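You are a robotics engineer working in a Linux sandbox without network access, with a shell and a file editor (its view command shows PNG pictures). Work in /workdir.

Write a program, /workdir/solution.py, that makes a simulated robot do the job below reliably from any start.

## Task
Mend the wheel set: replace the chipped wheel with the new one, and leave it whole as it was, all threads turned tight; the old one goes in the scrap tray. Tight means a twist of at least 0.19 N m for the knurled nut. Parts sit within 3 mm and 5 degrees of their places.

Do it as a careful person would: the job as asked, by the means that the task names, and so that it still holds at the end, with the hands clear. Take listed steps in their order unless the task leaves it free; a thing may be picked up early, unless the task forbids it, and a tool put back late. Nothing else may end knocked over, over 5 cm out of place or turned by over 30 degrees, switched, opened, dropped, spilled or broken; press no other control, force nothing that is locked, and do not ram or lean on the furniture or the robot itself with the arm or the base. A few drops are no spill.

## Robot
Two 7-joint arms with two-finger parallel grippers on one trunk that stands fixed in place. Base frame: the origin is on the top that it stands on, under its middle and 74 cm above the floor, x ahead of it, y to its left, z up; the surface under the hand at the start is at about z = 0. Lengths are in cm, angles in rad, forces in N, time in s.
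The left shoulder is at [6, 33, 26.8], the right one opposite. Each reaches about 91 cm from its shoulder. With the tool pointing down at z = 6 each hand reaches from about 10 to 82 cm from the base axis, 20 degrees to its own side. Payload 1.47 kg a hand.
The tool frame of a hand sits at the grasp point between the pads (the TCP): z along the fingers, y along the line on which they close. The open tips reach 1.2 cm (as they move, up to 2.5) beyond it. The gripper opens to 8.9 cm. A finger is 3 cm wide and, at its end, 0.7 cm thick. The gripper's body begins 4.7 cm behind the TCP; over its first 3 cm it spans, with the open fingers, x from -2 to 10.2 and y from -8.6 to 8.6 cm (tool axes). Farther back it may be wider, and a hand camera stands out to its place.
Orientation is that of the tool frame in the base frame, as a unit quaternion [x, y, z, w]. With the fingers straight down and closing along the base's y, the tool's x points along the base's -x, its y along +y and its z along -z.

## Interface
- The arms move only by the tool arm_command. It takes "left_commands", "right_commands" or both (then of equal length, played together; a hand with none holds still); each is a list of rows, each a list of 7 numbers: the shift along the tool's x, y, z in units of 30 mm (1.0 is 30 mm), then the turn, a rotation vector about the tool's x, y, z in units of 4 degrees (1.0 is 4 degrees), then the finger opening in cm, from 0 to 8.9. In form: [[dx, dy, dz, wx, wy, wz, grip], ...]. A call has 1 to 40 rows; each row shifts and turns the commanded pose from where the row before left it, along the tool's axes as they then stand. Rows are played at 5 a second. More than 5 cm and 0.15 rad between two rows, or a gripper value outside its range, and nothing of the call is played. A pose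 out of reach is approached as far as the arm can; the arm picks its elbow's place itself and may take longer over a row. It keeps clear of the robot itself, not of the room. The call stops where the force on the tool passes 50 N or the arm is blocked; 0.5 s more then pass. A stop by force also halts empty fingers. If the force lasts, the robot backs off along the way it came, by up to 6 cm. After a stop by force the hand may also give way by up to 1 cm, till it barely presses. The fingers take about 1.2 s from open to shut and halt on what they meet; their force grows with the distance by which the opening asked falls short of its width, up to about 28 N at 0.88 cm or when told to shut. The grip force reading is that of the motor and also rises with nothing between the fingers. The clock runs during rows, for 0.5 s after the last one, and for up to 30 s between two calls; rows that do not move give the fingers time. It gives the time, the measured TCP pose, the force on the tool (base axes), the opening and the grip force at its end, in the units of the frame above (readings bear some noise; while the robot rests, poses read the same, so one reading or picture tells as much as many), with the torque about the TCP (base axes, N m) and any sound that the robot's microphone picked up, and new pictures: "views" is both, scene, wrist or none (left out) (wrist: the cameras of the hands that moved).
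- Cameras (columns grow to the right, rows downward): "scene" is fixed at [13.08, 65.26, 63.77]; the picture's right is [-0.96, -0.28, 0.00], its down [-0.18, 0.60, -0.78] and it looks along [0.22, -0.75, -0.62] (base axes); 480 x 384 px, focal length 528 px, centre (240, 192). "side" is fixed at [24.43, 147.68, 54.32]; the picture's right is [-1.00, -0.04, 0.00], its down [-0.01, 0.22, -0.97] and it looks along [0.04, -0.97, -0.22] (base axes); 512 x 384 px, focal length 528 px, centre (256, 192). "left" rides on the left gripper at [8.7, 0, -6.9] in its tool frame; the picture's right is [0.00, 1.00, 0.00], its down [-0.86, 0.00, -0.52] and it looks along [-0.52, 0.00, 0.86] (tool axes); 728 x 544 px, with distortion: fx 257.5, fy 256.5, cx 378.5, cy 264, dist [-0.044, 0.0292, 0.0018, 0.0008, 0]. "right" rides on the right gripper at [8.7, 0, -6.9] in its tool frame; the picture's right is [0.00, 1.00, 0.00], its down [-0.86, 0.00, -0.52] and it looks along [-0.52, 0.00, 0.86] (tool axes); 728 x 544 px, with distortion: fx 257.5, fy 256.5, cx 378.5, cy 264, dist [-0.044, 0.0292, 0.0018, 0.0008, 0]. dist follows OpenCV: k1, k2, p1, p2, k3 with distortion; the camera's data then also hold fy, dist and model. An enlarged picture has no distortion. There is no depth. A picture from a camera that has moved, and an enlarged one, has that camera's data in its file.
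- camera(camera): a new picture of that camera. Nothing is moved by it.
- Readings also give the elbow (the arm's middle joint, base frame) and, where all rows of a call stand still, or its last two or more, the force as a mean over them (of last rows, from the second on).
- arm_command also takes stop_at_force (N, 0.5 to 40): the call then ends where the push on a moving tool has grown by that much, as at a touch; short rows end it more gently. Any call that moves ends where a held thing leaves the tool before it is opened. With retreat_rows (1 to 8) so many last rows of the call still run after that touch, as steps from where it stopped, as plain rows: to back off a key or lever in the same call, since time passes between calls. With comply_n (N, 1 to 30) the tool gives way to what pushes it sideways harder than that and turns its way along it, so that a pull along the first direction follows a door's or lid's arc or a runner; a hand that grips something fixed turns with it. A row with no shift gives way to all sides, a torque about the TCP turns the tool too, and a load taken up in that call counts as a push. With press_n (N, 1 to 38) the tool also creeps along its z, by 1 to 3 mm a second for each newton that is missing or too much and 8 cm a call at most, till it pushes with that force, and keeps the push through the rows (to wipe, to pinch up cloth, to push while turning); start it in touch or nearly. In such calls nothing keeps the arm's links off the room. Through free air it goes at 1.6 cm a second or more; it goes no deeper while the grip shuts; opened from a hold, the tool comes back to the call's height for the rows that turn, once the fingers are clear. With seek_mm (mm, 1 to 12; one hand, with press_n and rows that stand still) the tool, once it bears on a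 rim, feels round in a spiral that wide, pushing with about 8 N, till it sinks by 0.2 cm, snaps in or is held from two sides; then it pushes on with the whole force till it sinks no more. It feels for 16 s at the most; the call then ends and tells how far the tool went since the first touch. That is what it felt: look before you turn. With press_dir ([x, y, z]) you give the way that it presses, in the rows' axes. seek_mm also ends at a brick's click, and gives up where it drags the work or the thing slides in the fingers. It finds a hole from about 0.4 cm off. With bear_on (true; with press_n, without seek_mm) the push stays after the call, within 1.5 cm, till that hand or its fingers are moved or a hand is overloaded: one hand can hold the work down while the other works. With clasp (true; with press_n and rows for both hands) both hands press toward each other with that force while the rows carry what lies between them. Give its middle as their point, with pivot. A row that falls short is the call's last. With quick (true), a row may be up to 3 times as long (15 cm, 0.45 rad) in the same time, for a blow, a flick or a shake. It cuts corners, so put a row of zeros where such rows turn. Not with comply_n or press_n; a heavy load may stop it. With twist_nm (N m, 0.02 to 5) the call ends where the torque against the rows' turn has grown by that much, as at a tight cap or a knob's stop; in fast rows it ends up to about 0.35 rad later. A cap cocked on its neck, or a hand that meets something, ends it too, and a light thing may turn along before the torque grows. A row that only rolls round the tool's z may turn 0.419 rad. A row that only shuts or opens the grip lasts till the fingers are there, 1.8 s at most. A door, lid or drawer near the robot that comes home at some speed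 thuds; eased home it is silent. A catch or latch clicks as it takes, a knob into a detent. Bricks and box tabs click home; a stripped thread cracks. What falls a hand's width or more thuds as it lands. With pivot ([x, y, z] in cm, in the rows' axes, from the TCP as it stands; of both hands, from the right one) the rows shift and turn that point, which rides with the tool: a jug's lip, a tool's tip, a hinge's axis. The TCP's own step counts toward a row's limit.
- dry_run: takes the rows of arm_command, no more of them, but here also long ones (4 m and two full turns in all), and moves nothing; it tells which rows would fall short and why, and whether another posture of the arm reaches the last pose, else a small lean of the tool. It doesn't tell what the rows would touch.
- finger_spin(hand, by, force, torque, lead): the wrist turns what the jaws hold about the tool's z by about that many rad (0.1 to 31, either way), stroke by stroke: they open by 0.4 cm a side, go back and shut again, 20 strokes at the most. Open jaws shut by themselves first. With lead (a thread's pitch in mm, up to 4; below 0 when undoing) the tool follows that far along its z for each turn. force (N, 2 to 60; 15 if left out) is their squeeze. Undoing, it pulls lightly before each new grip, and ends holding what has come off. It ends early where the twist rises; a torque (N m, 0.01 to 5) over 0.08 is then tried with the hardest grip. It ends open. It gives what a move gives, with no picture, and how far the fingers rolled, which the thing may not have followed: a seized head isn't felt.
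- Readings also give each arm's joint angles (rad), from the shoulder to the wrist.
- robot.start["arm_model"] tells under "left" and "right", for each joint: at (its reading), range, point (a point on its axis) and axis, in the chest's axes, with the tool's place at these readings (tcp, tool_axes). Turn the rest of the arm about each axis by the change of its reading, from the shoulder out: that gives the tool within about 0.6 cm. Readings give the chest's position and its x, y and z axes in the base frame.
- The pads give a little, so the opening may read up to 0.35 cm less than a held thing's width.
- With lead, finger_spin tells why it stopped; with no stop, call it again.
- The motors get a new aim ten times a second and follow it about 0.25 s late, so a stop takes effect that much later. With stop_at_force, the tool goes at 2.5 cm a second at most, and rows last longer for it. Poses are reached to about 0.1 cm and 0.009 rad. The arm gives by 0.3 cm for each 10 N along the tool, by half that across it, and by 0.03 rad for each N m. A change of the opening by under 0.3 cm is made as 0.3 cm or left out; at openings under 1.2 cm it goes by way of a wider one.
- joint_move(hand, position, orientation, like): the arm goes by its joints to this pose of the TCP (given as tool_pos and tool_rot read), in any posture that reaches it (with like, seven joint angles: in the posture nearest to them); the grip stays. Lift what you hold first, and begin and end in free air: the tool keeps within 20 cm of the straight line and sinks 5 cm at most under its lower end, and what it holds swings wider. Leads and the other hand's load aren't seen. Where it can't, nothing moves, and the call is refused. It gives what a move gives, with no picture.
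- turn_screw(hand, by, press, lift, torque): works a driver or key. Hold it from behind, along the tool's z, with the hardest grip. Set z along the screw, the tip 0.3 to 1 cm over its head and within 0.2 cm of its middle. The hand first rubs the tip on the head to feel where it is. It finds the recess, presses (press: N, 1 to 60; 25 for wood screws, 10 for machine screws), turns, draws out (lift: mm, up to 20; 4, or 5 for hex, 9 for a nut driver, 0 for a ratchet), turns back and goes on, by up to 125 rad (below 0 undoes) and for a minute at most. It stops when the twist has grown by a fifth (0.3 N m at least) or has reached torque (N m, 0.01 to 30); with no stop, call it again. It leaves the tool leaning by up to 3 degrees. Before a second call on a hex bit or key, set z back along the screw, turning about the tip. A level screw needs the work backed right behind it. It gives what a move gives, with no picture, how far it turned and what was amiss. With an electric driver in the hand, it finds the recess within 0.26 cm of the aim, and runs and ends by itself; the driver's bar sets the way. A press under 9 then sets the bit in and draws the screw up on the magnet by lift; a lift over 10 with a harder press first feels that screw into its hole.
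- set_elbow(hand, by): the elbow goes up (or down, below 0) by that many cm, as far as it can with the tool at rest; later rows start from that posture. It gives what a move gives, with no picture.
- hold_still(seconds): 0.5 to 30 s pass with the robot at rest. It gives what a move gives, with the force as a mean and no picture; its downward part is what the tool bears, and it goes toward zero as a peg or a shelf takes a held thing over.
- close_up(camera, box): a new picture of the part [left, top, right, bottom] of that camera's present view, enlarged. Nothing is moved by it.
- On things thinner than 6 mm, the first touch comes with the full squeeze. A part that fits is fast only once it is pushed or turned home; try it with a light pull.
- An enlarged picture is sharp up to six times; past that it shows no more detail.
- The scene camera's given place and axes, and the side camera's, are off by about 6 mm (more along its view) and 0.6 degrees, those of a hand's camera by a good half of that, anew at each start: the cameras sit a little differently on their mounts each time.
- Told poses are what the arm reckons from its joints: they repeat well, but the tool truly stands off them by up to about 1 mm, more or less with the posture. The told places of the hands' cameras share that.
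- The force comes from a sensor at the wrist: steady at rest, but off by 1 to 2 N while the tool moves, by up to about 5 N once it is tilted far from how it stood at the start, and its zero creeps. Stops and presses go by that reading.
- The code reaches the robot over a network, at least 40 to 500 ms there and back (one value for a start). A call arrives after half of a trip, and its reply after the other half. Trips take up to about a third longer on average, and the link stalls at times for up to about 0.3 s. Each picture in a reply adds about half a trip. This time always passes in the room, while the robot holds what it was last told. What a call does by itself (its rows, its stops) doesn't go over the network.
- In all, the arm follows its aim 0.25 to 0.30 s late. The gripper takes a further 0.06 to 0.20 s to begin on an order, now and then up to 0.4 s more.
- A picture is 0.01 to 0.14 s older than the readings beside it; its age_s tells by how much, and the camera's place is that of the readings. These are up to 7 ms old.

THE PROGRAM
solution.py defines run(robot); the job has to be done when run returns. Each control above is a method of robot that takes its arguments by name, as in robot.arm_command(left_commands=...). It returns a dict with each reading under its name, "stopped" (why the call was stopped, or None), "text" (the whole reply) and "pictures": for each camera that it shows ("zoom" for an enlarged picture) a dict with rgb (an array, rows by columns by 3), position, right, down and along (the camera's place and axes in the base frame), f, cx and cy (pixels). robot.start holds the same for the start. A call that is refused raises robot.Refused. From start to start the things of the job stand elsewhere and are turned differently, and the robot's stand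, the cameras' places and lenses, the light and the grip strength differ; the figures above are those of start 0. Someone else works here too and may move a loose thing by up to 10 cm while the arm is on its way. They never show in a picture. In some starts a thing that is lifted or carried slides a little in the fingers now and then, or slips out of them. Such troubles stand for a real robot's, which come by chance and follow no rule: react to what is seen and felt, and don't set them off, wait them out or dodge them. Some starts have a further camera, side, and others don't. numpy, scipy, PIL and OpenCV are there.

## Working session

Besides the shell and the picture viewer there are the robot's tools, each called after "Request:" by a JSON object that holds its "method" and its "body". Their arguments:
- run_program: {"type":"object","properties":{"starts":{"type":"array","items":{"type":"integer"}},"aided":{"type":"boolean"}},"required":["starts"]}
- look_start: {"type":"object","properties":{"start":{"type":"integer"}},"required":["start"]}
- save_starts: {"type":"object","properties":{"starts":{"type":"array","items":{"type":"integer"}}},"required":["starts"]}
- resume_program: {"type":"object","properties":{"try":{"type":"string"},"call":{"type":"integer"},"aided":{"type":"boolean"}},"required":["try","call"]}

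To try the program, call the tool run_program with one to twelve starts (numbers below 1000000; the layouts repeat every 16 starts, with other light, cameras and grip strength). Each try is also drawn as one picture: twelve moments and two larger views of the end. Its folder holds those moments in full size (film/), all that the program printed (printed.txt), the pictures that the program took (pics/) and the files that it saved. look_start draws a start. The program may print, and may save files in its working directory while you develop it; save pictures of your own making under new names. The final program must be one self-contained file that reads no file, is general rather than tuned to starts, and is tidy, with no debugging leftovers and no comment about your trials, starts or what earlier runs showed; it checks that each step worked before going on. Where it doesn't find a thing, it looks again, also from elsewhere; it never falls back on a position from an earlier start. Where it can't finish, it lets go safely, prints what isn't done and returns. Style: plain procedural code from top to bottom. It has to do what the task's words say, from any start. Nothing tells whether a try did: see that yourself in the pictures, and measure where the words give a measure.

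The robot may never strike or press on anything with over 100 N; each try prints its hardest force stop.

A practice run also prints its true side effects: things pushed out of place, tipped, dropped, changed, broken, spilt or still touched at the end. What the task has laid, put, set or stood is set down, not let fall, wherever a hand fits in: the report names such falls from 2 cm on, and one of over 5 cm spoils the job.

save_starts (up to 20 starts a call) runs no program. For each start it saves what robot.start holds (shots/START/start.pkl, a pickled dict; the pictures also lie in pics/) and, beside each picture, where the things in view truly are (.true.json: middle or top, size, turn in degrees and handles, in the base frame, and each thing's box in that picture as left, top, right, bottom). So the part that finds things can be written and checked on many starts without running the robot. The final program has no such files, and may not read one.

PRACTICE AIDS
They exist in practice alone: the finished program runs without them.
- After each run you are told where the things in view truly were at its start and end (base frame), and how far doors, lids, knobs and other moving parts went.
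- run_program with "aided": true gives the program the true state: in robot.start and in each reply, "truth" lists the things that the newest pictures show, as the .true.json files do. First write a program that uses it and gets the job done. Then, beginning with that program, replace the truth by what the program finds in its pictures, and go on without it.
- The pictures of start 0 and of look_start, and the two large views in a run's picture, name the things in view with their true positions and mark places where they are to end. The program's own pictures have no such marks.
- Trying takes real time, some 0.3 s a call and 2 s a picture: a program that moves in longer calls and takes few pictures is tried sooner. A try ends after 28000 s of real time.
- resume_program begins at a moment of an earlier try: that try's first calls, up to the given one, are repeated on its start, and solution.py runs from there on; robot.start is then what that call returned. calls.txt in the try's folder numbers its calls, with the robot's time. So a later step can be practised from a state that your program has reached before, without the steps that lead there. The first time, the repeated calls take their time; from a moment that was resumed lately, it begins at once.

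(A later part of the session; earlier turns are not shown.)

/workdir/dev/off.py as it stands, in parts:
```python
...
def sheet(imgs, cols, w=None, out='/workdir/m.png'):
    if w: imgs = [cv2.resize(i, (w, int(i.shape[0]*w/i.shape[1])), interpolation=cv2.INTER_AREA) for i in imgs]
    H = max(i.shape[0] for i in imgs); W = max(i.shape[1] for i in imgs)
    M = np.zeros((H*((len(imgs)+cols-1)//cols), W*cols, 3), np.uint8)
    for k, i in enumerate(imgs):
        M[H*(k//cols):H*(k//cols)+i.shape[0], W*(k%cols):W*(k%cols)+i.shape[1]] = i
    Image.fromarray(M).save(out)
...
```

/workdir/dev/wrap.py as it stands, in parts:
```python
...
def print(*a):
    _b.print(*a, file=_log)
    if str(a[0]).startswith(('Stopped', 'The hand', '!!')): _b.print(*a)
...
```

```bash
cd /workdir/dev; cat src/70_hands.py src/75_spindle.py src/80_begin.py src/90_run.py
```

```text
# ---------------------------------------------------------------- taking and putting

def feel_down(z, limit):
    """Go straight down to a little past a height, the last part slowly, and stop at a touch."""
    near = at_height(job.pose, min(z + 0.6, job.pose[2]))
    return not play(waypoints(job.pose, near, 0.4) + waypoints(near, at_height(near, z - 0.7), 0.15),
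                    stop_at_force=limit)


def rise(by, step=1.5):
    move(at_height(job.pose, job.pose[2] + by), step=step)


def take_hold(name, place):
    """Shut the fingers on a part.  False, with the fingers open again, if it is not between them."""
    set_fingers(0.0)
    if not grips(name):
        set_fingers(open_width(name))
        return False
    tool, axes = tool_now()
    job.held, job.level, job.offset = name, job.pose[4], (place - tool) @ axes
    return True


def let_go():
    name, job.held = job.held, None
    set_fingers(open_width(name))


def carrying_pose(place, heading):
    """The pose that brings the held part, upright, to a place."""
    pose = np.array([*place, heading, job.level], float)
    pose[:3] -= axes_of(pose) @ job.offset
    return pose


def held_place():
    tool, axes = tool_now()
    return tool + axes @ job.offset


def pick_up(name, lean):
    """Take a part from the bench, with the given lean if that can be done."""
    for _ in range(6):
        if name not in job.lying:
            search(name, job.spindle)
        guess = job.lying[name]
        job.opening = open_width(name)
        leans = [lean] + [other for other in (45, 25, 0) if other != lean]
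        pose = next((pose for pose in grip_poses(name, guess, leans)
                     if travel(at_height(pose, pose[2] + 4), pose)), None)
        if pose is None:
            raise Trouble(f"the hand cannot get at the {name}")
        place = inspect(name, guess)
        if place is None:
            search(name, guess)
            continue
        job.lying[name] = place
        if np.linalg.norm(place - guess) > 0.7:
            continue
        pose = grip_pose(name, place, *pose[3:])
        move(at_height(pose, pose[2] + 2.5))
        if move(pose, step=0.4, stop_at_force=5) and take_hold(name, place):
            del job.lying[name]
            rise(2.5)
            return
        rise(4)
    raise Trouble(f"the {name} could not be picked up")


def set_down(spot, heading):
    """Stand the held part on a spot.  False, still holding it, if that cannot be done."""
    name, pose = job.held, carrying_pose(spot, heading)
    if not travel(at_height(pose, pose[2] + 3.2), pose):
        return False
    gauge()
    feel_down(carrying_pose(spot, heading)[2], 4)
    print("   set_down", name, held_place())  # DEV
    if held_place()[2] > spot[2] + 0.5:
        job.clutter[map_distance(spot) < radius_of(name) + 1] = 3
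        rise(2)
        return False
    guess = np.array([*held_place()[:2], spot[2]])
    let_go()
    rise(4)
    place = inspect(name, guess)
    job.lying[name] = guess if place is None else place
    return True


def put_aside(next_lean):
    """Stand the held part on a free spot of the bench."""
    name = job.held
    for tries, (spot, heading) in enumerate(free_spots(name, job.level, next_lean)):
        if set_down(spot, heading):
            return
        if tries > 80:
            break
    raise Trouble(f"there is no room to set the {name} down")


def fetch(name):
    """End up holding a part the way it goes on the spindle, by way of a handier spot if need be."""
    for _ in range(3):
        pick_up(name, PARTS[name].lean)
        if job.level == PARTS[name].lean:
            return
        put_aside(PARTS[name].lean)
    raise Trouble(f"the {name} could not be taken the right way")


def locate_tray():
    """Look for the tray from where the hand is, then from high up."""
    tray = find_tray([full_view()])
    for pose in OVERVIEWS:
        if tray is None:
            tray = find_tray([make_view(*picture) for picture in overview([pose])])
    if tray is None:
        raise Trouble("the scrap tray was not found")
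    job.tray = tray


def put_in_tray():
    """Stand the held part in the middle of the tray.  False if the hand cannot get there."""
    name = job.held
    for _ in range(4):
        spot = np.array([*job.tray[:2], TRAY_FLOOR])
        points, heights = hand_points(open_width(name)), keep_out(0.5)
        heading = next((heading for heading in headings(spot, job.level)
                        if is_clear(carrying_pose(spot, heading), points, heights)
                        and travel(carrying_pose(spot + 5 * UP, heading), carrying_pose(spot, heading))), None)
        if heading is None:
            return False
        locate_tray()
        if np.linalg.norm(job.tray[:2] - spot[:2]) < 2 and set_down(spot, heading):
            return True
    return False


# ---------------------------------------------------------------- on the spindle

def spindle_heading(name):
    """A heading with which the hand reaches a part's seat, and from which it is now above it."""
    lean, seat = PARTS[name].lean, job.spindle + PARTS[name].seat * UP
    above = job.spindle + (SPINDLE_TOP + (1.2 if job.held else 2.0)) * UP
    for heading in headings(seat, lean):
        high, low = [carrying_pose(place, heading) if job.held else grip_pose(name, place, heading, lean)
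                     for place in (above, seat)]
        if is_clear(low, hand_points(open_width(name)), job.clutter * (job.clutter > 2)) and travel(high, low):
            return heading
    raise Trouble(f"the hand cannot reach the {name}'s place on the spindle")


def look_on_spindle(name):
    """Go over the spindle with open fingers and see how high a part sits there, if at all."""
    job.opening = open_width(name)
    spindle_heading(name)
    height = height_on_spindle(name)
    if height is None:
        rise(1.5)
        height = height_on_spindle(name)
    return height


def grip_on_spindle(name):
    height = look_on_spindle(name)
    if height is None:
        raise Trouble(f"the {name} is not on the spindle")
    seat = PARTS[name].seat
    place = job.spindle + (height if height > seat + 0.5 else seat) * UP
    if not (move(grip_pose(name, place, *job.pose[3:]), step=0.5, stop_at_force=6) and take_hold(name, place)):
        raise Trouble(f"the {name} could not be gripped on the spindle")


def lift_off():
    """Draw the held part up off the spindle."""
    name = job.held
    top = job.pose[2] + SPINDLE_TOP + 1.2 - held_place()[2]
    if not move(at_height(job.pose, top), step=0.5, stop_at_force=15):
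        raise Trouble(f"the {name} binds on the spindle")
    job.mounted.remove(name)
    gauge()  # DEV


def work_down(rest):
    """Lower the held part along the spindle, yielding sideways where it binds.  True once it rests."""
    free = force()
    for limit in (6, 8, 11, 14):
        feel_down(job.pose[2] + rest - held_place()[2], limit)
        print("   work_down", job.held, "over rest %.2f" % (held_place()[2] - rest), force() - free)  # DEV
        if held_place()[2] > rest + 0.35:
            gauge()
        if held_place()[2] < rest + 0.35:
            return True
        if held_place()[2] > SPINDLE_TOP - 0.2:
            break
        move(job.pose + [*(0.015 * (force() - free)[:2]), 0.3, 0, 0])
    return False


def slide_on():
    """Bring the held part over the spindle and down onto what is there.  False if it will not go."""
    name = job.held
    heading = spindle_heading(name)
    for nudge in [(0, 0), (0, 0), (0.15, 0), (-0.15, 0), (0, 0.15), (0, -0.15)]:
        if not gauge():
            break
        move(carrying_pose([*(job.spindle[:2] + nudge), SPINDLE_TOP + 0.9], heading))
        if work_down(PARTS[name].seat + STANDS_PROUD.get(name, 0)):
            return True
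        move(carrying_pose(job.spindle + (SPINDLE_TOP + 1.2) * UP, heading), step=0.5)
    return False


def stroke_ends(z):
    """The headings between which the hand can turn on the spindle, the lower one first."""
    here = job.pose[3] - np.degrees(job.reply["left_joint angles"][6])
    ends = []
    for side in (-1, 1):
        for turn in range(160, -61, -10):
            end = np.array([*job.spindle[:2], z, here + side * turn, 0])
            if in_reach(at_height(job.pose, z), end):
                ends.append(end[3] - side * 5)
                break
    if len(ends) < 2 or ends[1] - ends[0] < 60:
        raise Trouble("there is no room to turn the nut")
    return ends


def spin(start, heading, climb=0.0):
    """Poses that only roll the hand from a pose to a heading, rising by climb."""
    end = np.array([start[0], start[1], start[2] + climb, heading, 0])
    return list(np.linspace(start, end, int(abs(heading - start[3]) / 23.5) + 2)[1:])


def regrip(z, heading):
    """Let go of the nut, swing back and take it again at a height.  Gives the idle force and twist."""
    job.held = None
    start = np.array([*job.spindle[:2], job.pose[2], job.pose[3], 0])
    play([job.pose, start] + spin(start, heading, z - start[2]), open_width("nut") - 0.5)
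    idle = force()[2], twist()
    if not take_hold("nut", job.spindle + (z - grip_pose("nut", np.zeros(3), 0, 0)[2]) * UP):
        raise Trouble("the nut could not be gripped again")
    return idle


def unscrew_nut():
    """Turn the held nut up its thread, stroke by stroke, until it follows a light pull."""
    z = job.pose[2]
    first, last = stroke_ends(z)
    climb = THREAD_PITCH * (last - first) / 360
    while z < grip_pose("nut", SPINDLE_TOP * UP, 0, 0)[2]:
        idle_force, _ = regrip(z, first)
        z += climb
        poses = spin(job.pose, last, climb)
        play(poses + [at_height(poses[-1], z + 0.35)] * 4)
        if force()[2] > idle_force - 3:
            return
        play([poses[-1]])
    raise Trouble("the nut does not come off")


def tighten(z, heading):
    """Turn the seated nut on in small steps.  Gives the greatest twist that was reached."""
    _, idle_twist = regrip(z, heading)
    most = 0.0
    for _ in range(25):
        move(job.pose - [0, 0, 0, 2, 0])
        most = max(most, twist() - idle_twist)
        if most >= WELL_TIGHT:
            break
    return most


def screw_down_nut():
    """Run the nut down its thread until it bears on the flange, then turn it tight."""
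    grip_on_spindle("nut")
    z, home = job.pose[2], grip_pose("nut", PARTS["nut"].seat * UP, 0, 0)[2]
    first, last = stroke_ends(z)
    sink = THREAD_PITCH * (last - first) / 360
    for _ in range(int(2.5 * STANDS_PROUD["nut"] / sink)):
        regrip(z, last)
        z = max(z - sink, home)
        pressed = at_height(job.pose, job.pose[2] - 0.15)
        if play([pressed] + spin(pressed, first, z - job.pose[2]), twist_nm=0.1):
            continue
        gauge()
        if held_place()[2] < PARTS["nut"].seat + 0.25:
            most = tighten(home, (first + last) / 2 + 25)
            print("   twist", most)  # DEV
            if most < TIGHT + 0.04:
                continue
            return let_go()
        z = job.pose[2]
        play(spin(job.pose, min(job.pose[3] + 180, last), THREAD_PITCH / 2))
    raise Trouble("the nut does not come tight")


def press_cap():
    """Push the cap down with the shut finger tips until it clicks."""
    top = PARTS["cap"].seat + 1.7 + tip_reach(0)
    set_fingers(0.0)
    move(np.array([*job.spindle[:2], top + 0.8, job.pose[3], 0]))
    idle_force = force()[2]
    feel_down(top, 3)
    while not job.clicked and force()[2] - idle_force < 36 and job.pose[2] > top - 3:
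        move(at_height(job.pose, job.pose[2] - 0.2))
    move(at_height(job.pose, top + 2))
    if not job.clicked:
        raise Trouble("the cap does not click home")


# ---------------------------------------------------------------- the job

def begin(robot):
    job.robot, job.reply = robot, robot.start
    chest = np.array(robot.start["chest position"])
    job.shoulder = {hand: chest + robot.start["arm_model"][hand]["point"][0] for hand in ("left", "right")}
    point, axes = job.aim = tool_now()
    heading = np.degrees(np.arctan2(axes[1, 0], axes[0, 0]))
    job.pose = np.array([*point, (heading + 250) % 360 - 250, np.degrees(np.arccos(-axes[2, 2]))])
    job.opening, job.held, job.mounted, job.lying, job.clicked = WIDE_OPEN, None, [], {}, False
    picture = robot.start["pictures"]["left"]
    job.mount_place = (picture["position"] - point) @ axes
    job.mount_axes = axes.T @ np.column_stack([picture["right"], picture["down"], picture["along"]])
    job.camera_shift, job.camera_turn, job.focal_scale = np.zeros(3), np.eye(3), 1.0


def recover():
    """Find the part that has slipped out of the hand, on the spindle or on the bench."""
    name, last = job.held, held_place()
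    let_go()
    if name in job.mounted:
        job.mounted.remove(name)
    job.robot.hold_still(seconds=1.5)
    if np.linalg.norm((last - job.spindle)[:2]) < 3 and look_on_spindle(name) is not None:
        job.mounted.append(name)
    else:
        rise(max(8 - last[2], 0.5))
        search(name, last)


def take_off(name):
    """Take a part off the spindle and stand it on the bench, or in the tray if it is the old wheel."""
    if name not in job.mounted:
        return
    grip_on_spindle(name)
    if name == "cap":
        rise(1.5, step=0.15)
    if name == "nut":
        unscrew_nut()
    lift_off()
    if name != "chipped wheel" or not put_in_tray():
        put_aside(0 if name == "chipped wheel" else PARTS[name].lean)


def scrap(name):
    """See to it that the old wheel lies in the tray."""
    for _ in range(4):
        locate_tray()
        if tray_distance(job.tray, *job.lying[name][:2]) < 1 - radius_of(name):
            return
        pick_up(name, 0)
        if not put_in_tray():
            put_aside(0)
    raise Trouble(f"the {name} could not be put in the tray")


def put_on(name):
    """Put a part from the bench on the spindle, and see that it sits there."""
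    for _ in range(4):
        if name in job.mounted:
            break
        fetch(name)
        job.clicked = False
        if not slide_on():
            put_aside(PARTS[name].lean)
            continue
        let_go()
        job.mounted.append(name)
    height = look_on_spindle(name) if name in job.mounted else None
    if height is None or height > PARTS[name].seat + STANDS_PROUD.get(name, 0) + 0.6:
        raise Trouble(f"the {name} does not go down on the spindle")
    if name == "nut":
        screw_down_nut()
    if name == "cap":
        press_cap()


def persist(step, name):
    """Do a step, and take it up again whenever its part slips out of the hand."""
    for _ in range(5):
        try:
            return step(name)
        except Dropped:
            recover()
    raise Trouble(f"the {name} keeps slipping out of the hand")


def stand_clear():
    """Set down whatever is still held and take the hand up, clear of the work."""
    if job.held:
        if np.linalg.norm((held_place() - job.spindle)[:2]) < 1 and held_place()[2] < SPINDLE_TOP - 0.5:
            let_go()
        else:
            put_aside(job.level)
    move(at_height(job.pose, max(job.pose[2], 30)))


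def run(robot):
    begin(robot)
    order = [name for name in PARTS if name != "new wheel"]
    steps = [(take_off, name) for name in order] + [(scrap, "chipped wheel")]
    steps += [(put_on, name) for name in reversed(PARTS) if name != "chipped wheel"]
    try:
        park_right_arm()
        survey()
        print('spindle', job.spindle, 'tray', job.tray, job.lying, job.camera_shift, job.focal_scale)  # DEV
        while steps:
            print("==", steps[0][0].__name__, steps[0][1])  # DEV
            persist(*steps[0])
            steps.pop(0)
    except (Trouble, robot.Refused) as trouble:
        print(f"Stopped: {trouble}.")
        print("Not done:", ", ".join(f"{step.__name__.replace('_', ' ')} the {name}" for step, name in steps))
    try:
        stand_clear()
    except (Trouble, robot.Refused) as trouble:
        print(f"The hand could not be taken clear: {trouble}.")
```

```bash
cd /workdir/dev; cat wrap.py; cat off.py; ls; ls ../runs | tail -20; cat exp3.py 2>/dev/null
```

```text
# ======================= development logging only
import sys as _sys, pickle as _pickle, builtins as _b
np.set_printoptions(precision=2, suppress=True, linewidth=200)
_log = open('log.txt', 'w', buffering=1)
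def print(*a):
    _b.print(*a, file=_log)
    if str(a[0]).startswith(('Stopped', 'The hand', '!!')): _b.print(*a)
class _Log:
    def __init__(s, robot):
        s._r = robot; s.start = robot.start; s.Refused = robot.Refused; s.n = 0
    def __getattr__(s, name):
        fn = getattr(s._r, name)
        def call(**kw):
            r = fn(**kw); s.n += 1
            f = _sys._getframe(1); names = []
            while f and f.f_code.co_name != 'run':
                names.append(f.f_code.co_name); f = f.f_back
            tag = '<'.join([n for n in names if n not in ('play', 'move', 'persist', '<listcomp>', '<genexpr>', '<lambda>')][:3])
            if name == 'dry_run':
                if 'every row is in reach' not in r['text']: print('#', s.n, 'dry NO', tag, r['text'][:130].replace('\n', ' '))
            elif name in ('camera', 'close_up'):
                print('#', s.n, name, tag)
            else:
                t = r['text']
                extra = [l[:150] for l in t.split('\n') if l.startswith('heard') or 'reach' in l or (name == 'set_elbow' and ':' not in l[:25])]
                st = (r['stopped'] or '').replace('(left hand)', '')
                if 'as much as was asked' in st: st = 'TOUCH' + st[14:18]
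                elif st: print('!!', s.n, tag, job.held, st[:100])
                R = Rotation.from_quat(r['left_tool_rot']).as_matrix()
                print('#', s.n, tag if name == 'arm_command' else name, 't%.0f' % r['clock'], r['left_tool_pos'], 'az%.0f/%.0f' % (np.degrees(np.arctan2(R[1, 0], R[0, 0])), np.degrees(np.arccos(np.clip(-R[2, 2], -1, 1)))), 'F', r['left_force'], 'Tz', r['left_ft_torque'][2], 'o', r['left_opening'], r['left_gripper_force'], 'q', np.round(r['left_joint angles'], 1), 'e', np.round(r['left_elbow']).astype(int), st[:200], extra or '')
                if name == 'arm_command':
                    try: _pickle.dump({k: v for k, v in vars(job).items() if k not in ('robot', 'reply')}, open('state.pkl', 'wb'))
                    except Exception as e: print('nopickle', e)
            return r
        return call
_run = run
def run(robot):
    _run(_Log(robot))
import glob, json, pickle, numpy as np, cv2, sys
from PIL import Image
np.set_printoptions(precision=3, suppress=True, linewidth=150)
def load_src(g):
    for f in sorted(glob.glob('/workdir/dev/src/*.py')):
        exec(compile(open(f).read(), f, 'exec'), g)
def pic(path):
    d = json.load(open(path.replace('.png', '.json')))
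    p = {k: (np.array(v, float) if isinstance(v, list) else v) for k, v in d.items()}
    p['rgb'] = np.array(Image.open(path).convert('RGB'))
    return p
def setup(g, opening=8.9):
    job = g['job']; d = pickle.load(open('/workdir/shots/0/start.pkl', 'rb'))
    R = g['Rotation'].from_quat(d['left_tool_rot']).as_matrix(); p = d['pictures']['left']
    job.mount_axes = R.T @ np.column_stack([p['right'], p['down'], p['along']])
    job.mount_place = R.T @ (p['position'] - d['left_tool_pos'])
    job.camera_shift = np.zeros(3); job.camera_turn = np.eye(3); job.focal_scale = 1.0
    job.reply = {'left_opening': opening}
    job.shoulder = {'left': np.array([6, 33, 26.8]), 'right': np.array([6, -33, 26.8])}
def draw(g, view, name, place, pitch=0, img=None, col=(0,255,0)):
    img = np.clip(view.rgb, 0, 255).astype(np.uint8).copy() if img is None else img
    P, T = g['outline'](name, view.position - place)
    sh = g['in_sight'](view, place + P, 0.03)
    m = g['height_of'](name)/2*g['UP']
    Q = place + m + g['Rotation'].from_rotvec(pitch*view.tool_axes[:,1]).apply(P - m)
    for u, s in zip(g['project'](view, Q), sh):
        cv2.circle(img, tuple(np.round(u*16).astype(int)), 20, col if s else (255,0,255), -1, cv2.LINE_AA, 4)
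    return img
def sheet(imgs, cols, w=None, out='/workdir/m.png'):
    if w: imgs = [cv2.resize(i, (w, int(i.shape[0]*w/i.shape[1])), interpolation=cv2.INTER_AREA) for i in imgs]
    H = max(i.shape[0] for i in imgs); W = max(i.shape[1] for i in imgs)
    M = np.zeros((H*((len(imgs)+cols-1)//cols), W*cols, 3), np.uint8)
    for k, i in enumerate(imgs):
        M[H*(k//cols):H*(k//cols)+i.shape[0], W*(k%cols):W*(k%cols)+i.shape[1]] = i
    Image.fromarray(M).save(out)
def load_state(g, run):
    setup(g); st = pickle.load(open(run + '/state.pkl', 'rb'))
    for k, v in st.items(): setattr(g['job'], k, v)
def zooms(run):
    """(kind, name, file, printed line) for every close-up of a run"""
    import re
    fs = sorted(glob.glob(run + '/pics/*zoom.png'), key=lambda f: int(f.split('/')[-1].split('_')[0]))
    L = open(run + '/printed.txt' if not glob.glob(run + '/log.txt') else run + '/log.txt').read().split('\n'); out = []; k = 0; o = 8.9
    for i, l in enumerate(L):
        m = re.search(r' o ([0-9.]+) ', l)
        if m and l.startswith('#'): o = float(m.group(1))
        if l.startswith('#') and ' close_up' in l:
            m = re.match(r'\s+(inspect|gauge) ([a-z ]+?) (\[|shift)', L[i+1])
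            if m: out.append((m.group(1), m.group(2), fs[k], L[i+1], o, l))
            k += 1
    return out
base.py
build.sh
exp1.py
exp2.py
exp3.py
fk.py
lib.py
mont.py
off.py
pp.sh
src
src_v015
t1.py
t10.py
t11.py
t2.py
t3.py
t4.py
t5.py
t6.py
t7.py
t8.py
t9.py
wrap.py
008_start0
009_start0
010_start0
011_start10
012_start10
013_start10
014_start17
014_start21
014_start23
015_start17
015_start21
015_start23
015_start26
016_start33
016_start37
016_start39
016_start42
017_start1
017_start11
017_start4
def run(robot):
    begin(robot)
    point, axes = tool_now("right")
    job.reply = robot.arm_command(right_commands=[[*((45 - point[2]) / 4 * UP @ axes / 3), 0, 0, 0, WIDE_OPEN]] * 4)
    aside = np.array([*job.shoulder["right"][:2] + [-4, -45], 45, -90, 0])
    try:
        r = job.reply = robot.joint_move(hand="right", position=aside[:3].tolist(), orientation=Rotation.from_matrix(axes_of(aside)).as_quat().tolist(), like=[-2.9, 0.2, 1.4, 1.7, -0.2, 1.7, 0.0])
        print("!!", r["right_joint angles"], r["right_tool_pos"], r["clock"], r["stopped"], r["text"][:150].replace("\n", " "))
    except robot.Refused as e:
        print("!! refused", e); return
    move(at_height(job.pose, 36)); follow([np.array([24, -10, 33, -70, 0.])])
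    if robot.start["right_joint angles"][0] > 1.269:
        for S, z, lean in (((16, -15), 15, 0), ((21, -20), 15, 0), ((16, -15), 20, 0), ((16, -15), 20, 45), ((16, -15), 5.5, 45), ((21, -20), 5.5, 45), ((25, -44), 20, 45), ((20, -36), 3, 45), ((2.1, -21.3), 2.7, 45), ((2.1, -21.3), 2.2, 0)):
            bad = []
            for az in range(-220, 81, 10):
                end = np.array([*S, z, az, lean], float)
                rows = rows_through(job.aim, [np.array([24, -10, 30, (az - 70) / 2, 0.]), np.array([24, -10, 30, az, 0.]), end], 5.0)
                t = robot._r.dry_run(left_commands=rows)["text"]
                if "every row is in reach" not in t: bad.append((az, "arm" if "other arm" in t else "x"))
            print("!!", S, z, lean, [a for a, w in bad if w == "arm"], "other", [a for a, w in bad if w != "arm"])
```

View /workdir/start0/pics/000_scene.png

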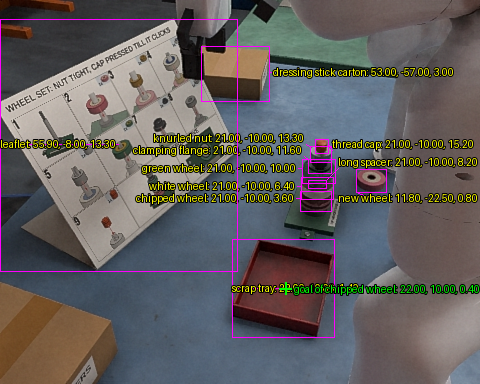

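```bash
cd /workdir; rm -f m.png; ls shots/0 shots/0/pics; python3 - <<'E'
import glob,sys
sys.path.insert(0,'dev')
from off import *
imgs=[]
for s in range(16):
    f=glob.glob(f'/workdir/shots/{s}/pics/*side.png')
    if f: imgs.append(np.array(Image.open(f[0]).convert('RGB')))
print(len(imgs))
sheet(imgs[:9],3)
for s in range(16):
    f=glob.glob(f'/workdir/shots/{s}/pics/*.true.json')
    seen={}
    for ff in f:
        d=json.load(open(ff))
        for t in (d if isinstance(d,list) else d.get('things',[])):
            seen[t['name']]=t.get('middle') or t.get('top')
    print(s,{k:v for k,v in seen.items() if k not in ('knurled nut','thread cap','clamping flange','green wheel','white wheel','long spacer','short spacer','chipped wheel')})
E
```

```text
shots/0:
pics
start.pkl

shots/0/pics:
000_left.json
000_left.png
000_left.true.json
000_right.json
000_right.png
000_right.true.json
000_scene.json
000_scene.png
000_scene.true.json
000_side.json
000_side.png
000_side.true.json
16
0 {'new wheel': None, 'scrap tray': None, 'leaflet': None, 'dressing stick carton': None}
1 {'new wheel': None, 'scrap tray': None, 'leaflet': None, 'dressing stick carton': None}
2 {'new wheel': None, 'scrap tray': [22.0, 10.0, 0.4], 'leaflet': None, 'dressing stick carton': None}
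3 {'new wheel': None, 'scrap tray': None, 'leaflet': None, 'dressing stick carton': None}
4 {'new wheel': None, 'scrap tray': None, 'leaflet': None}
5 {'new wheel': None, 'scrap tray': [17.0, 5.0, 0.4], 'dressing stick carton': None, 'leaflet': None}
6 {'new wheel': None, 'scrap tray': [22.0, 10.0, 0.4], 'leaflet': None, 'dressing stick carton': None}
7 {'new wheel': None, 'scrap tray': None, 'leaflet': None, 'dressing stick carton': None}
8 {'new wheel': None, 'scrap tray': [17.0, 5.0, 0.4], 'leaflet': None, 'dressing stick carton': None}
9 {'new wheel': None, 'scrap tray': None, 'leaflet': None, 'dressing stick carton': None}
10 {'new wheel': None, 'scrap tray': None, 'leaflet': None, 'dressing stick carton': None}
11 {'new wheel': None, 'scrap tray': None, 'leaflet': None}
12 {'new wheel': None, 'scrap tray': None, 'leaflet': None}
13 {'new wheel': None, 'scrap tray': None, 'leaflet': None, 'dressing stick carton': None}
14 {'new wheel': None, 'scrap tray': None, 'leaflet': None, 'dressing stick carton': None}
15 {'new wheel': None, 'scrap tray': [22.0, 10.0, 0.4], 'leaflet': None}
```

View /workdir/m.png

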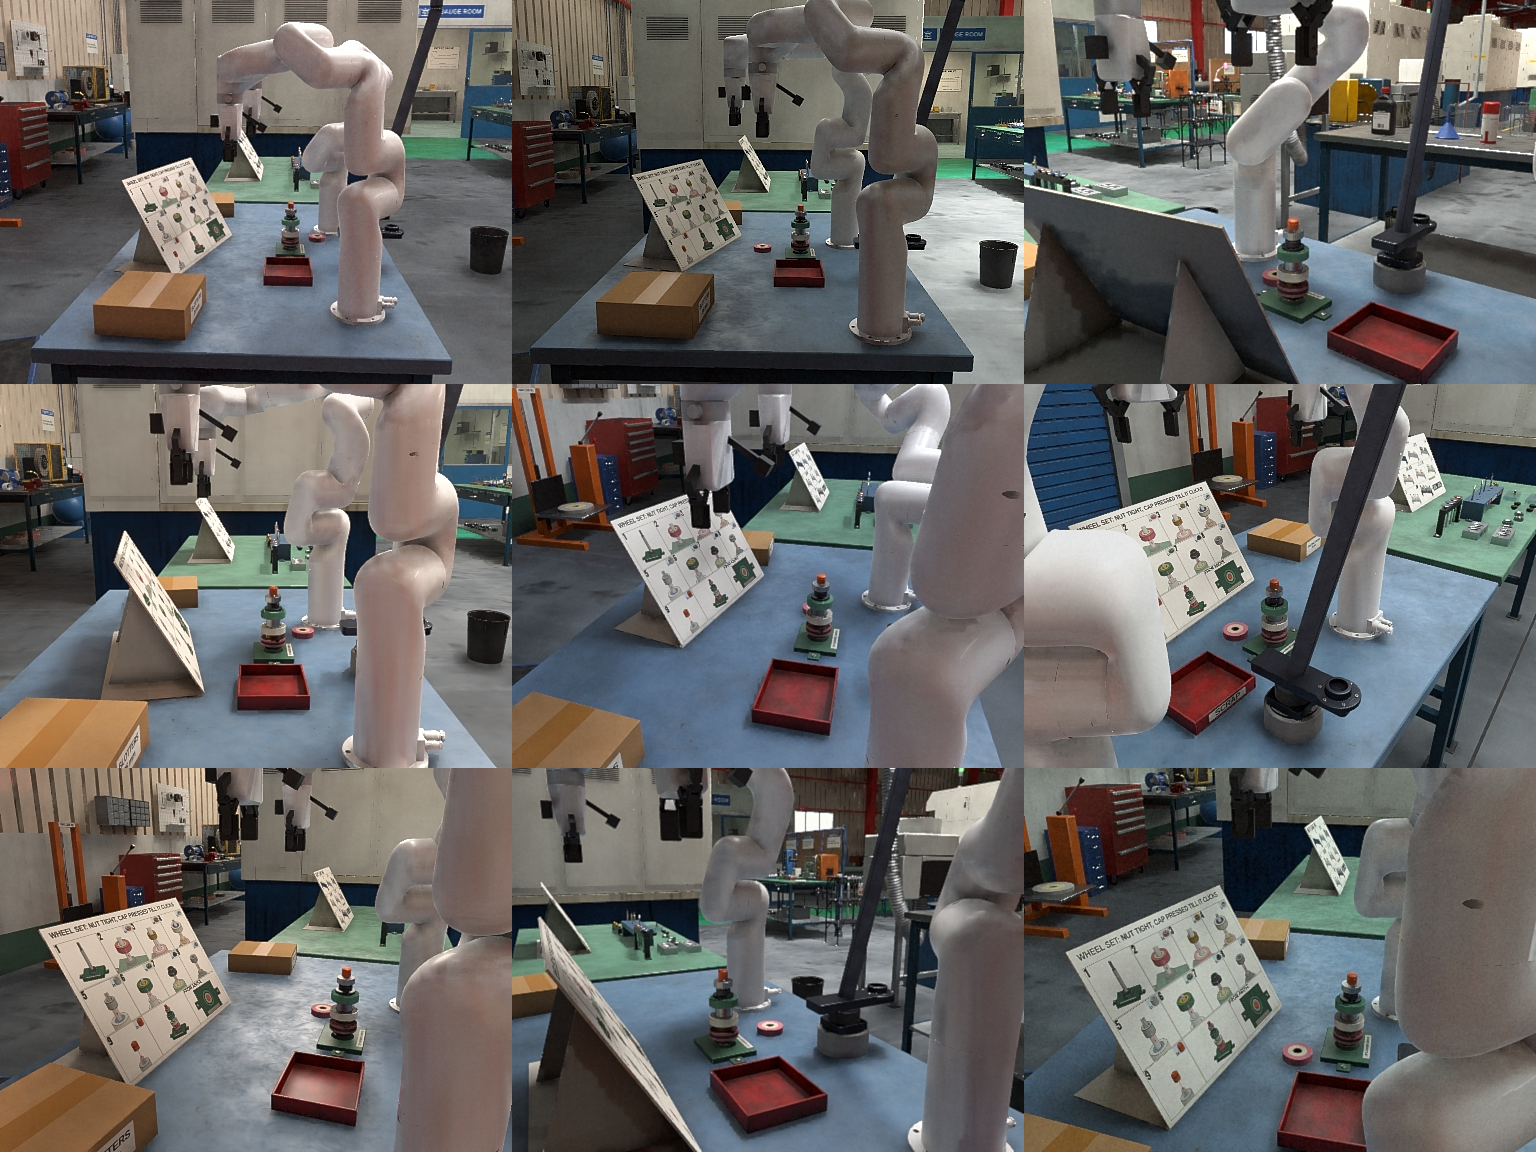

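```bash
cd /workdir; for r in 016_start42 016_start37; do echo $r; grep -v 'dry NO' runs/$r/log.txt | head -40 | sed 's/ F \[[^]]*\] Tz [-0-9.]* o [0-9.]* [0-9.]*//' | cut -c1-190; done
```

```text
016_start42
# 1 park_right_arm t5 [39.08, 2.07, 41.71] az180/0 q [ 0.6 -0.   0.1  1.5  0.   1.6 -2.4] e [ 9 30 56]  
# 3 follow<overview<survey t8 [27.96, 7.98, 33.03] az-160/30 q [ 0.6 -0.3 -0.   2.1  0.4  1.7 -2.3] e [ 4 34 56]  
# 4 camera overview<survey
# 6 follow<overview<survey t14 [26.04, -4.0, 33.0] az-20/15 q [-0.1 -0.7  0.9  2.1  0.5  1.2  0.3] e [-10  28  51]  
# 7 set_elbow t16 [26.05, -3.98, 32.97] az-20/15 q [ 0.5 -0.4  0.5  2.2  0.1  1.1  0.7] e [-2 35 55]  ['left hand out of reach, approached as far as the arm can: row 1']
# 8 camera overview<survey
# 10 follow<overview<survey t21 [20.99, -12.01, 32.91] az-90/30 q [ 1.  -0.4  0.2  2.3  0.4  0.8 -0.6] e [ 2 37 56]  
# 11 camera overview<survey
   tray [22.    9.75  0.  ] score 0.99
# 12 close_up close_view<calibrate<survey
# 14 follow<travel<calibrate t30 [21.36, -9.79, 19.88] az-151/45 q [ 1.1  0.1 -0.2  2.2  0.8  1.2 -2.2] e [11 27 56]  
# 15 close_up close_view<calibrate<survey
# 17 follow<travel<calibrate t34 [20.99, -9.48, 19.94] az-106/45 q [ 1.2 -0.3 -0.1  2.6  1.2  0.5 -1.8] e [ 6 36 56]  
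# 18 close_up close_view<calibrate<survey
# 20 follow<travel<calibrate t43 [20.88, -10.05, 20.97] az79/0 q [-0.4 -0.7  1.4  2.1  0.8  1.3  2. ] e [-9 20 49]  
# 21 set_elbow t45 [20.83, -10.03, 20.96] az79/0 q [-0.  -0.1  1.2  2.1  0.1  1.   2.5] e [ 5 28 56]  ['left hand out of reach, approached as far as the arm can: row 1']
# 22 close_up close_view<calibrate<survey
# 24 follow<travel<calibrate t50 [20.88, -10.05, 20.98] az4/0 q [ 0.1 -0.1  1.1  2.1  0.1  1.   1.3] e [ 6 28 56]  
# 25 close_up close_view<calibrate<survey
# 27 follow<travel<calibrate t54 [20.86, -10.04, 20.99] az-71/0 q [ 0.2 -0.1  1.   2.1  0.1  1.  -0. ] e [ 6 28 56]  
# 28 close_up close_view<calibrate<survey
spindle [21.   -9.94  0.  ] tray [22.    9.75  0.  ] {'new wheel': array([  2.  , -21.55,   0.  ])} [ 0.32  0.35 -0.41] 0.9972800679492412
== take_off cap
# 30 follow<travel<spindle_heading t64 [20.94, -10.01, 20.03] az-71/0 q [ 0.2 -0.   1.   2.1  0.   1.  -0. ] e [ 7 28 56]  
# 31 close_up close_view<height_on_spindle<look_on_spindle
   onspindle cap [21.01 -9.92 14.34] off [0.01 0.02 0.04] support 1.00 True
# 32 grip_on_spindle<take_off t67 [20.96, -9.89, 16.93] az-71/0 q [ 0.2  0.   1.   2.2 -0.   0.9  0. ] e [ 9 28 56]  
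# 33 set_fingers<take_hold<grip_on_spindle t69 [20.94, -9.91, 16.96] az-71/0 q [ 0.2  0.   1.   2.2 -0.   0.9  0. ] e [ 9 28 56]  
# 34 rise<take_off t72 [21.05, -9.92, 18.43] az-71/0 q [ 0.2 -0.   1.   2.2  0.   1.   0. ] e [ 8 28 56]  ['heard: pop']
# 35 lift_off<take_off t73 [21.03, -9.89, 19.23] az-71/0 q [ 0.2 -0.   1.   2.2  0.   1.  -0. ] e [ 7 28 56]  
# 36 close_up close_view<gauge<lift_off
   gauge cap shift [-0.06  0.05  0.01] world [-0.07  0.04 -0.01] pitch 0.2 support 0.95
# 38 follow<travel<set_down t78 [29.95, -14.43, 5.92] az-33/0 q [ 0.4  0.6  0.7  2.  -0.5  0.8  0.9] e [22 22 50]  
# 39 set_elbow t79 [30.08, -14.41, 5.93] az-33/0 q [ 0.9  0.4  0.2  2.  -0.2  0.7  0.6] e [16 19 51]  ['left hand out of reach, approached as far as the arm can: row 1']
# 40 close_up close_view<gauge<set_down
   gauge cap shift [ 0.03  0.01 -0.04] world [ 0.02 -0.03  0.04] pitch -0.0 support 0.88
# 41 feel_down<set_down<put_aside t84 [30.0, -14.48, 2.68] az-33/0 q [ 0.9  0.5  0.2  2.  -0.2  0.7  0.7] e [17 18 50] TOUCH 14  
   set_down cap [ 30.   -14.5    0.04]
# 42 set_fingers<let_go<set_down t86 [30.0, -14.48, 2.68] az-33/0 q [ 0.9  0.5  0.2  2.  -0.2  0.7  0.7] e [17 18 50]  
# 43 rise<set_down<put_aside t87 [29.98, -14.46, 6.7] az-33/0 q [ 0.9  0.4  0.2  2.  -0.2  0.7  0.6] e [16 19 51]  
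016_start37
# 1 park_right_arm t4 [38.95, -3.42, 31.44] az-180/0 q [ 0.8  0.   0.1  1.7 -0.   1.4 -2.3] e [10 28 56]  
# 3 follow<overview<survey t7 [27.92, 7.97, 32.96] az-160/30 q [ 0.6 -0.3 -0.1  2.1  0.4  1.7 -2.3] e [ 4 35 56]  
# 4 camera overview<survey
# 6 follow<overview<survey t12 [25.97, -4.01, 32.96] az-20/15 q [-0.  -0.7  0.9  2.1  0.4  1.2  0.4] e [-9 28 52]  
# 7 set_elbow t14 [26.04, -3.97, 32.97] az-20/15 q [ 0.5 -0.4  0.5  2.2  0.   1.1  0.7] e [-2 35 56]  ['left hand out of reach, approached as far as the arm can: row 1']
# 8 camera overview<survey
# 10 follow<overview<survey t18 [21.0, -12.07, 33.08] az-90/30 q [ 1.  -0.4  0.2  2.3  0.4  0.8 -0.6] e [ 2 37 56]  
# 11 camera overview<survey
   tray [16.75  4.75  0.  ] score 0.99
# 12 close_up close_view<calibrate<survey
# 14 follow<travel<calibrate t26 [16.66, -15.03, 19.95] az-158/45 q [ 1.1  0.2 -0.1  2.   0.9  1.2 -2.2] e [11 24 55]  
# 15 close_up close_view<calibrate<survey
# 17 follow<travel<calibrate t29 [16.33, -14.64, 19.88] az-113/45 q [ 1.2 -0.1  0.   2.5  1.3  0.5 -1.8] e [ 6 32 56]  
# 18 close_up close_view<calibrate<survey
# 20 follow<travel<calibrate t37 [16.15, -15.1, 20.97] az72/0 q [-0.5 -0.6  1.6  1.9  0.6  1.2  2.2] e [-6 21 51]  
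# 21 set_elbow t38 [16.13, -15.2, 20.96] az72/0 q [-0.7 -0.2  1.9  2.   0.2  1.1  2.4] e [ 2 24 55]  ['left hand out of reach, approached as far as the arm can: row 1']
# 22 close_up close_view<calibrate<survey
# 24 follow<travel<calibrate t42 [16.19, -15.14, 21.02] az-3/0 q [-0.8 -0.2  2.1  2.   0.2  1.1  1.2] e [ 4 24 55]  
# 25 close_up close_view<calibrate<survey
# 27 follow<travel<calibrate t46 [16.1, -15.11, 20.98] az-78/0 q [-0.9 -0.1  2.2  2.   0.1  1.1 -0.1] e [ 5 25 55]  
# 28 close_up close_view<calibrate<survey
spindle [ 15.89 -14.95   0.  ] tray [16.75  4.75  0.  ] {'new wheel': array([ 25.65, -13.  ,   0.  ])} [ 0.2   0.03 -0.77] 0.9928469318020468
== take_off cap
# 31 follow<travel<spindle_heading t55 [15.9, -14.99, 20.04] az-49/0 q [-0.9 -0.1  2.2  2.   0.1  1.   0.4] e [ 5 24 55]  
# 32 close_up close_view<height_on_spindle<look_on_spindle
   onspindle cap [ 15.9  -14.93  14.37] off [0.02 0.01 0.07] support 0.97 True
# 33 grip_on_spindle<take_off t58 [15.91, -14.93, 16.96] az-49/0 q [-0.9 -0.2  2.2  2.1  0.2  1.   0.4] e [ 4 23 55]  
# 34 set_fingers<take_hold<grip_on_spindle t60 [15.88, -14.94, 16.98] az-49/0 q [-0.9 -0.2  2.2  2.1  0.2  1.   0.4] e [ 4 23 55]  
# 35 rise<take_off t62 [15.89, -14.95, 18.43] az-49/0 q [-0.9 -0.2  2.2  2.   0.2  1.   0.4] e [ 4 24 55]  ['heard: pop']
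# 36 lift_off<take_off t64 [15.92, -14.96, 19.28] az-49/0 q [-0.9 -0.2  2.2  2.   0.2  1.   0.4] e [ 4 24 55]  
# 37 close_up close_view<gauge<lift_off
   gauge cap shift [0.01 0.06 0.02] world [-0.04 -0.04 -0.02] pitch -0.4 support 0.81
# 39 follow<travel<set_down t67 [26.47, -22.38, 5.99] az-70/0 q [-1.4 -0.7  2.5  1.7  0.6  0.9 -0.3] e [ 5 10 46]  
# 40 set_elbow t68 [26.42, -22.44, 5.93] az-70/0 q [-1.6 -0.6  2.8  1.7  0.3  0.9 -0.2] e [ 9 12 47]  ['left hand out of reach, approached as far as the arm can: row 1']
# 41 close_up close_view<gauge<set_down
   gauge cap shift [-0.01 -0.    0.  ] world [-0.    0.01 -0.  ] pitch -0.4 support 0.92
# 42 feel_down<set_down<put_aside t72 [26.43, -22.42, 2.69] az-70/0 q [-1.5 -0.7  2.6  1.7  0.4  0.8 -0.3] e [ 7 10 46] TOUCH 14  
   set_down cap [ 26.38 -22.46  -0.01]
# 43 set_fingers<let_go<set_down t74 [26.43, -22.42, 2.68] az-70/0 q [-1.5 -0.7  2.6  1.7  0.4  0.8 -0.3] e [ 7 10 46]  
# 44 rise<set_down<put_aside t75 [26.36, -22.38, 6.69] az-70/0 q [-1.5 -0.7  2.6  1.7  0.4  0.9 -0.3] e [ 7 11 47]  
```

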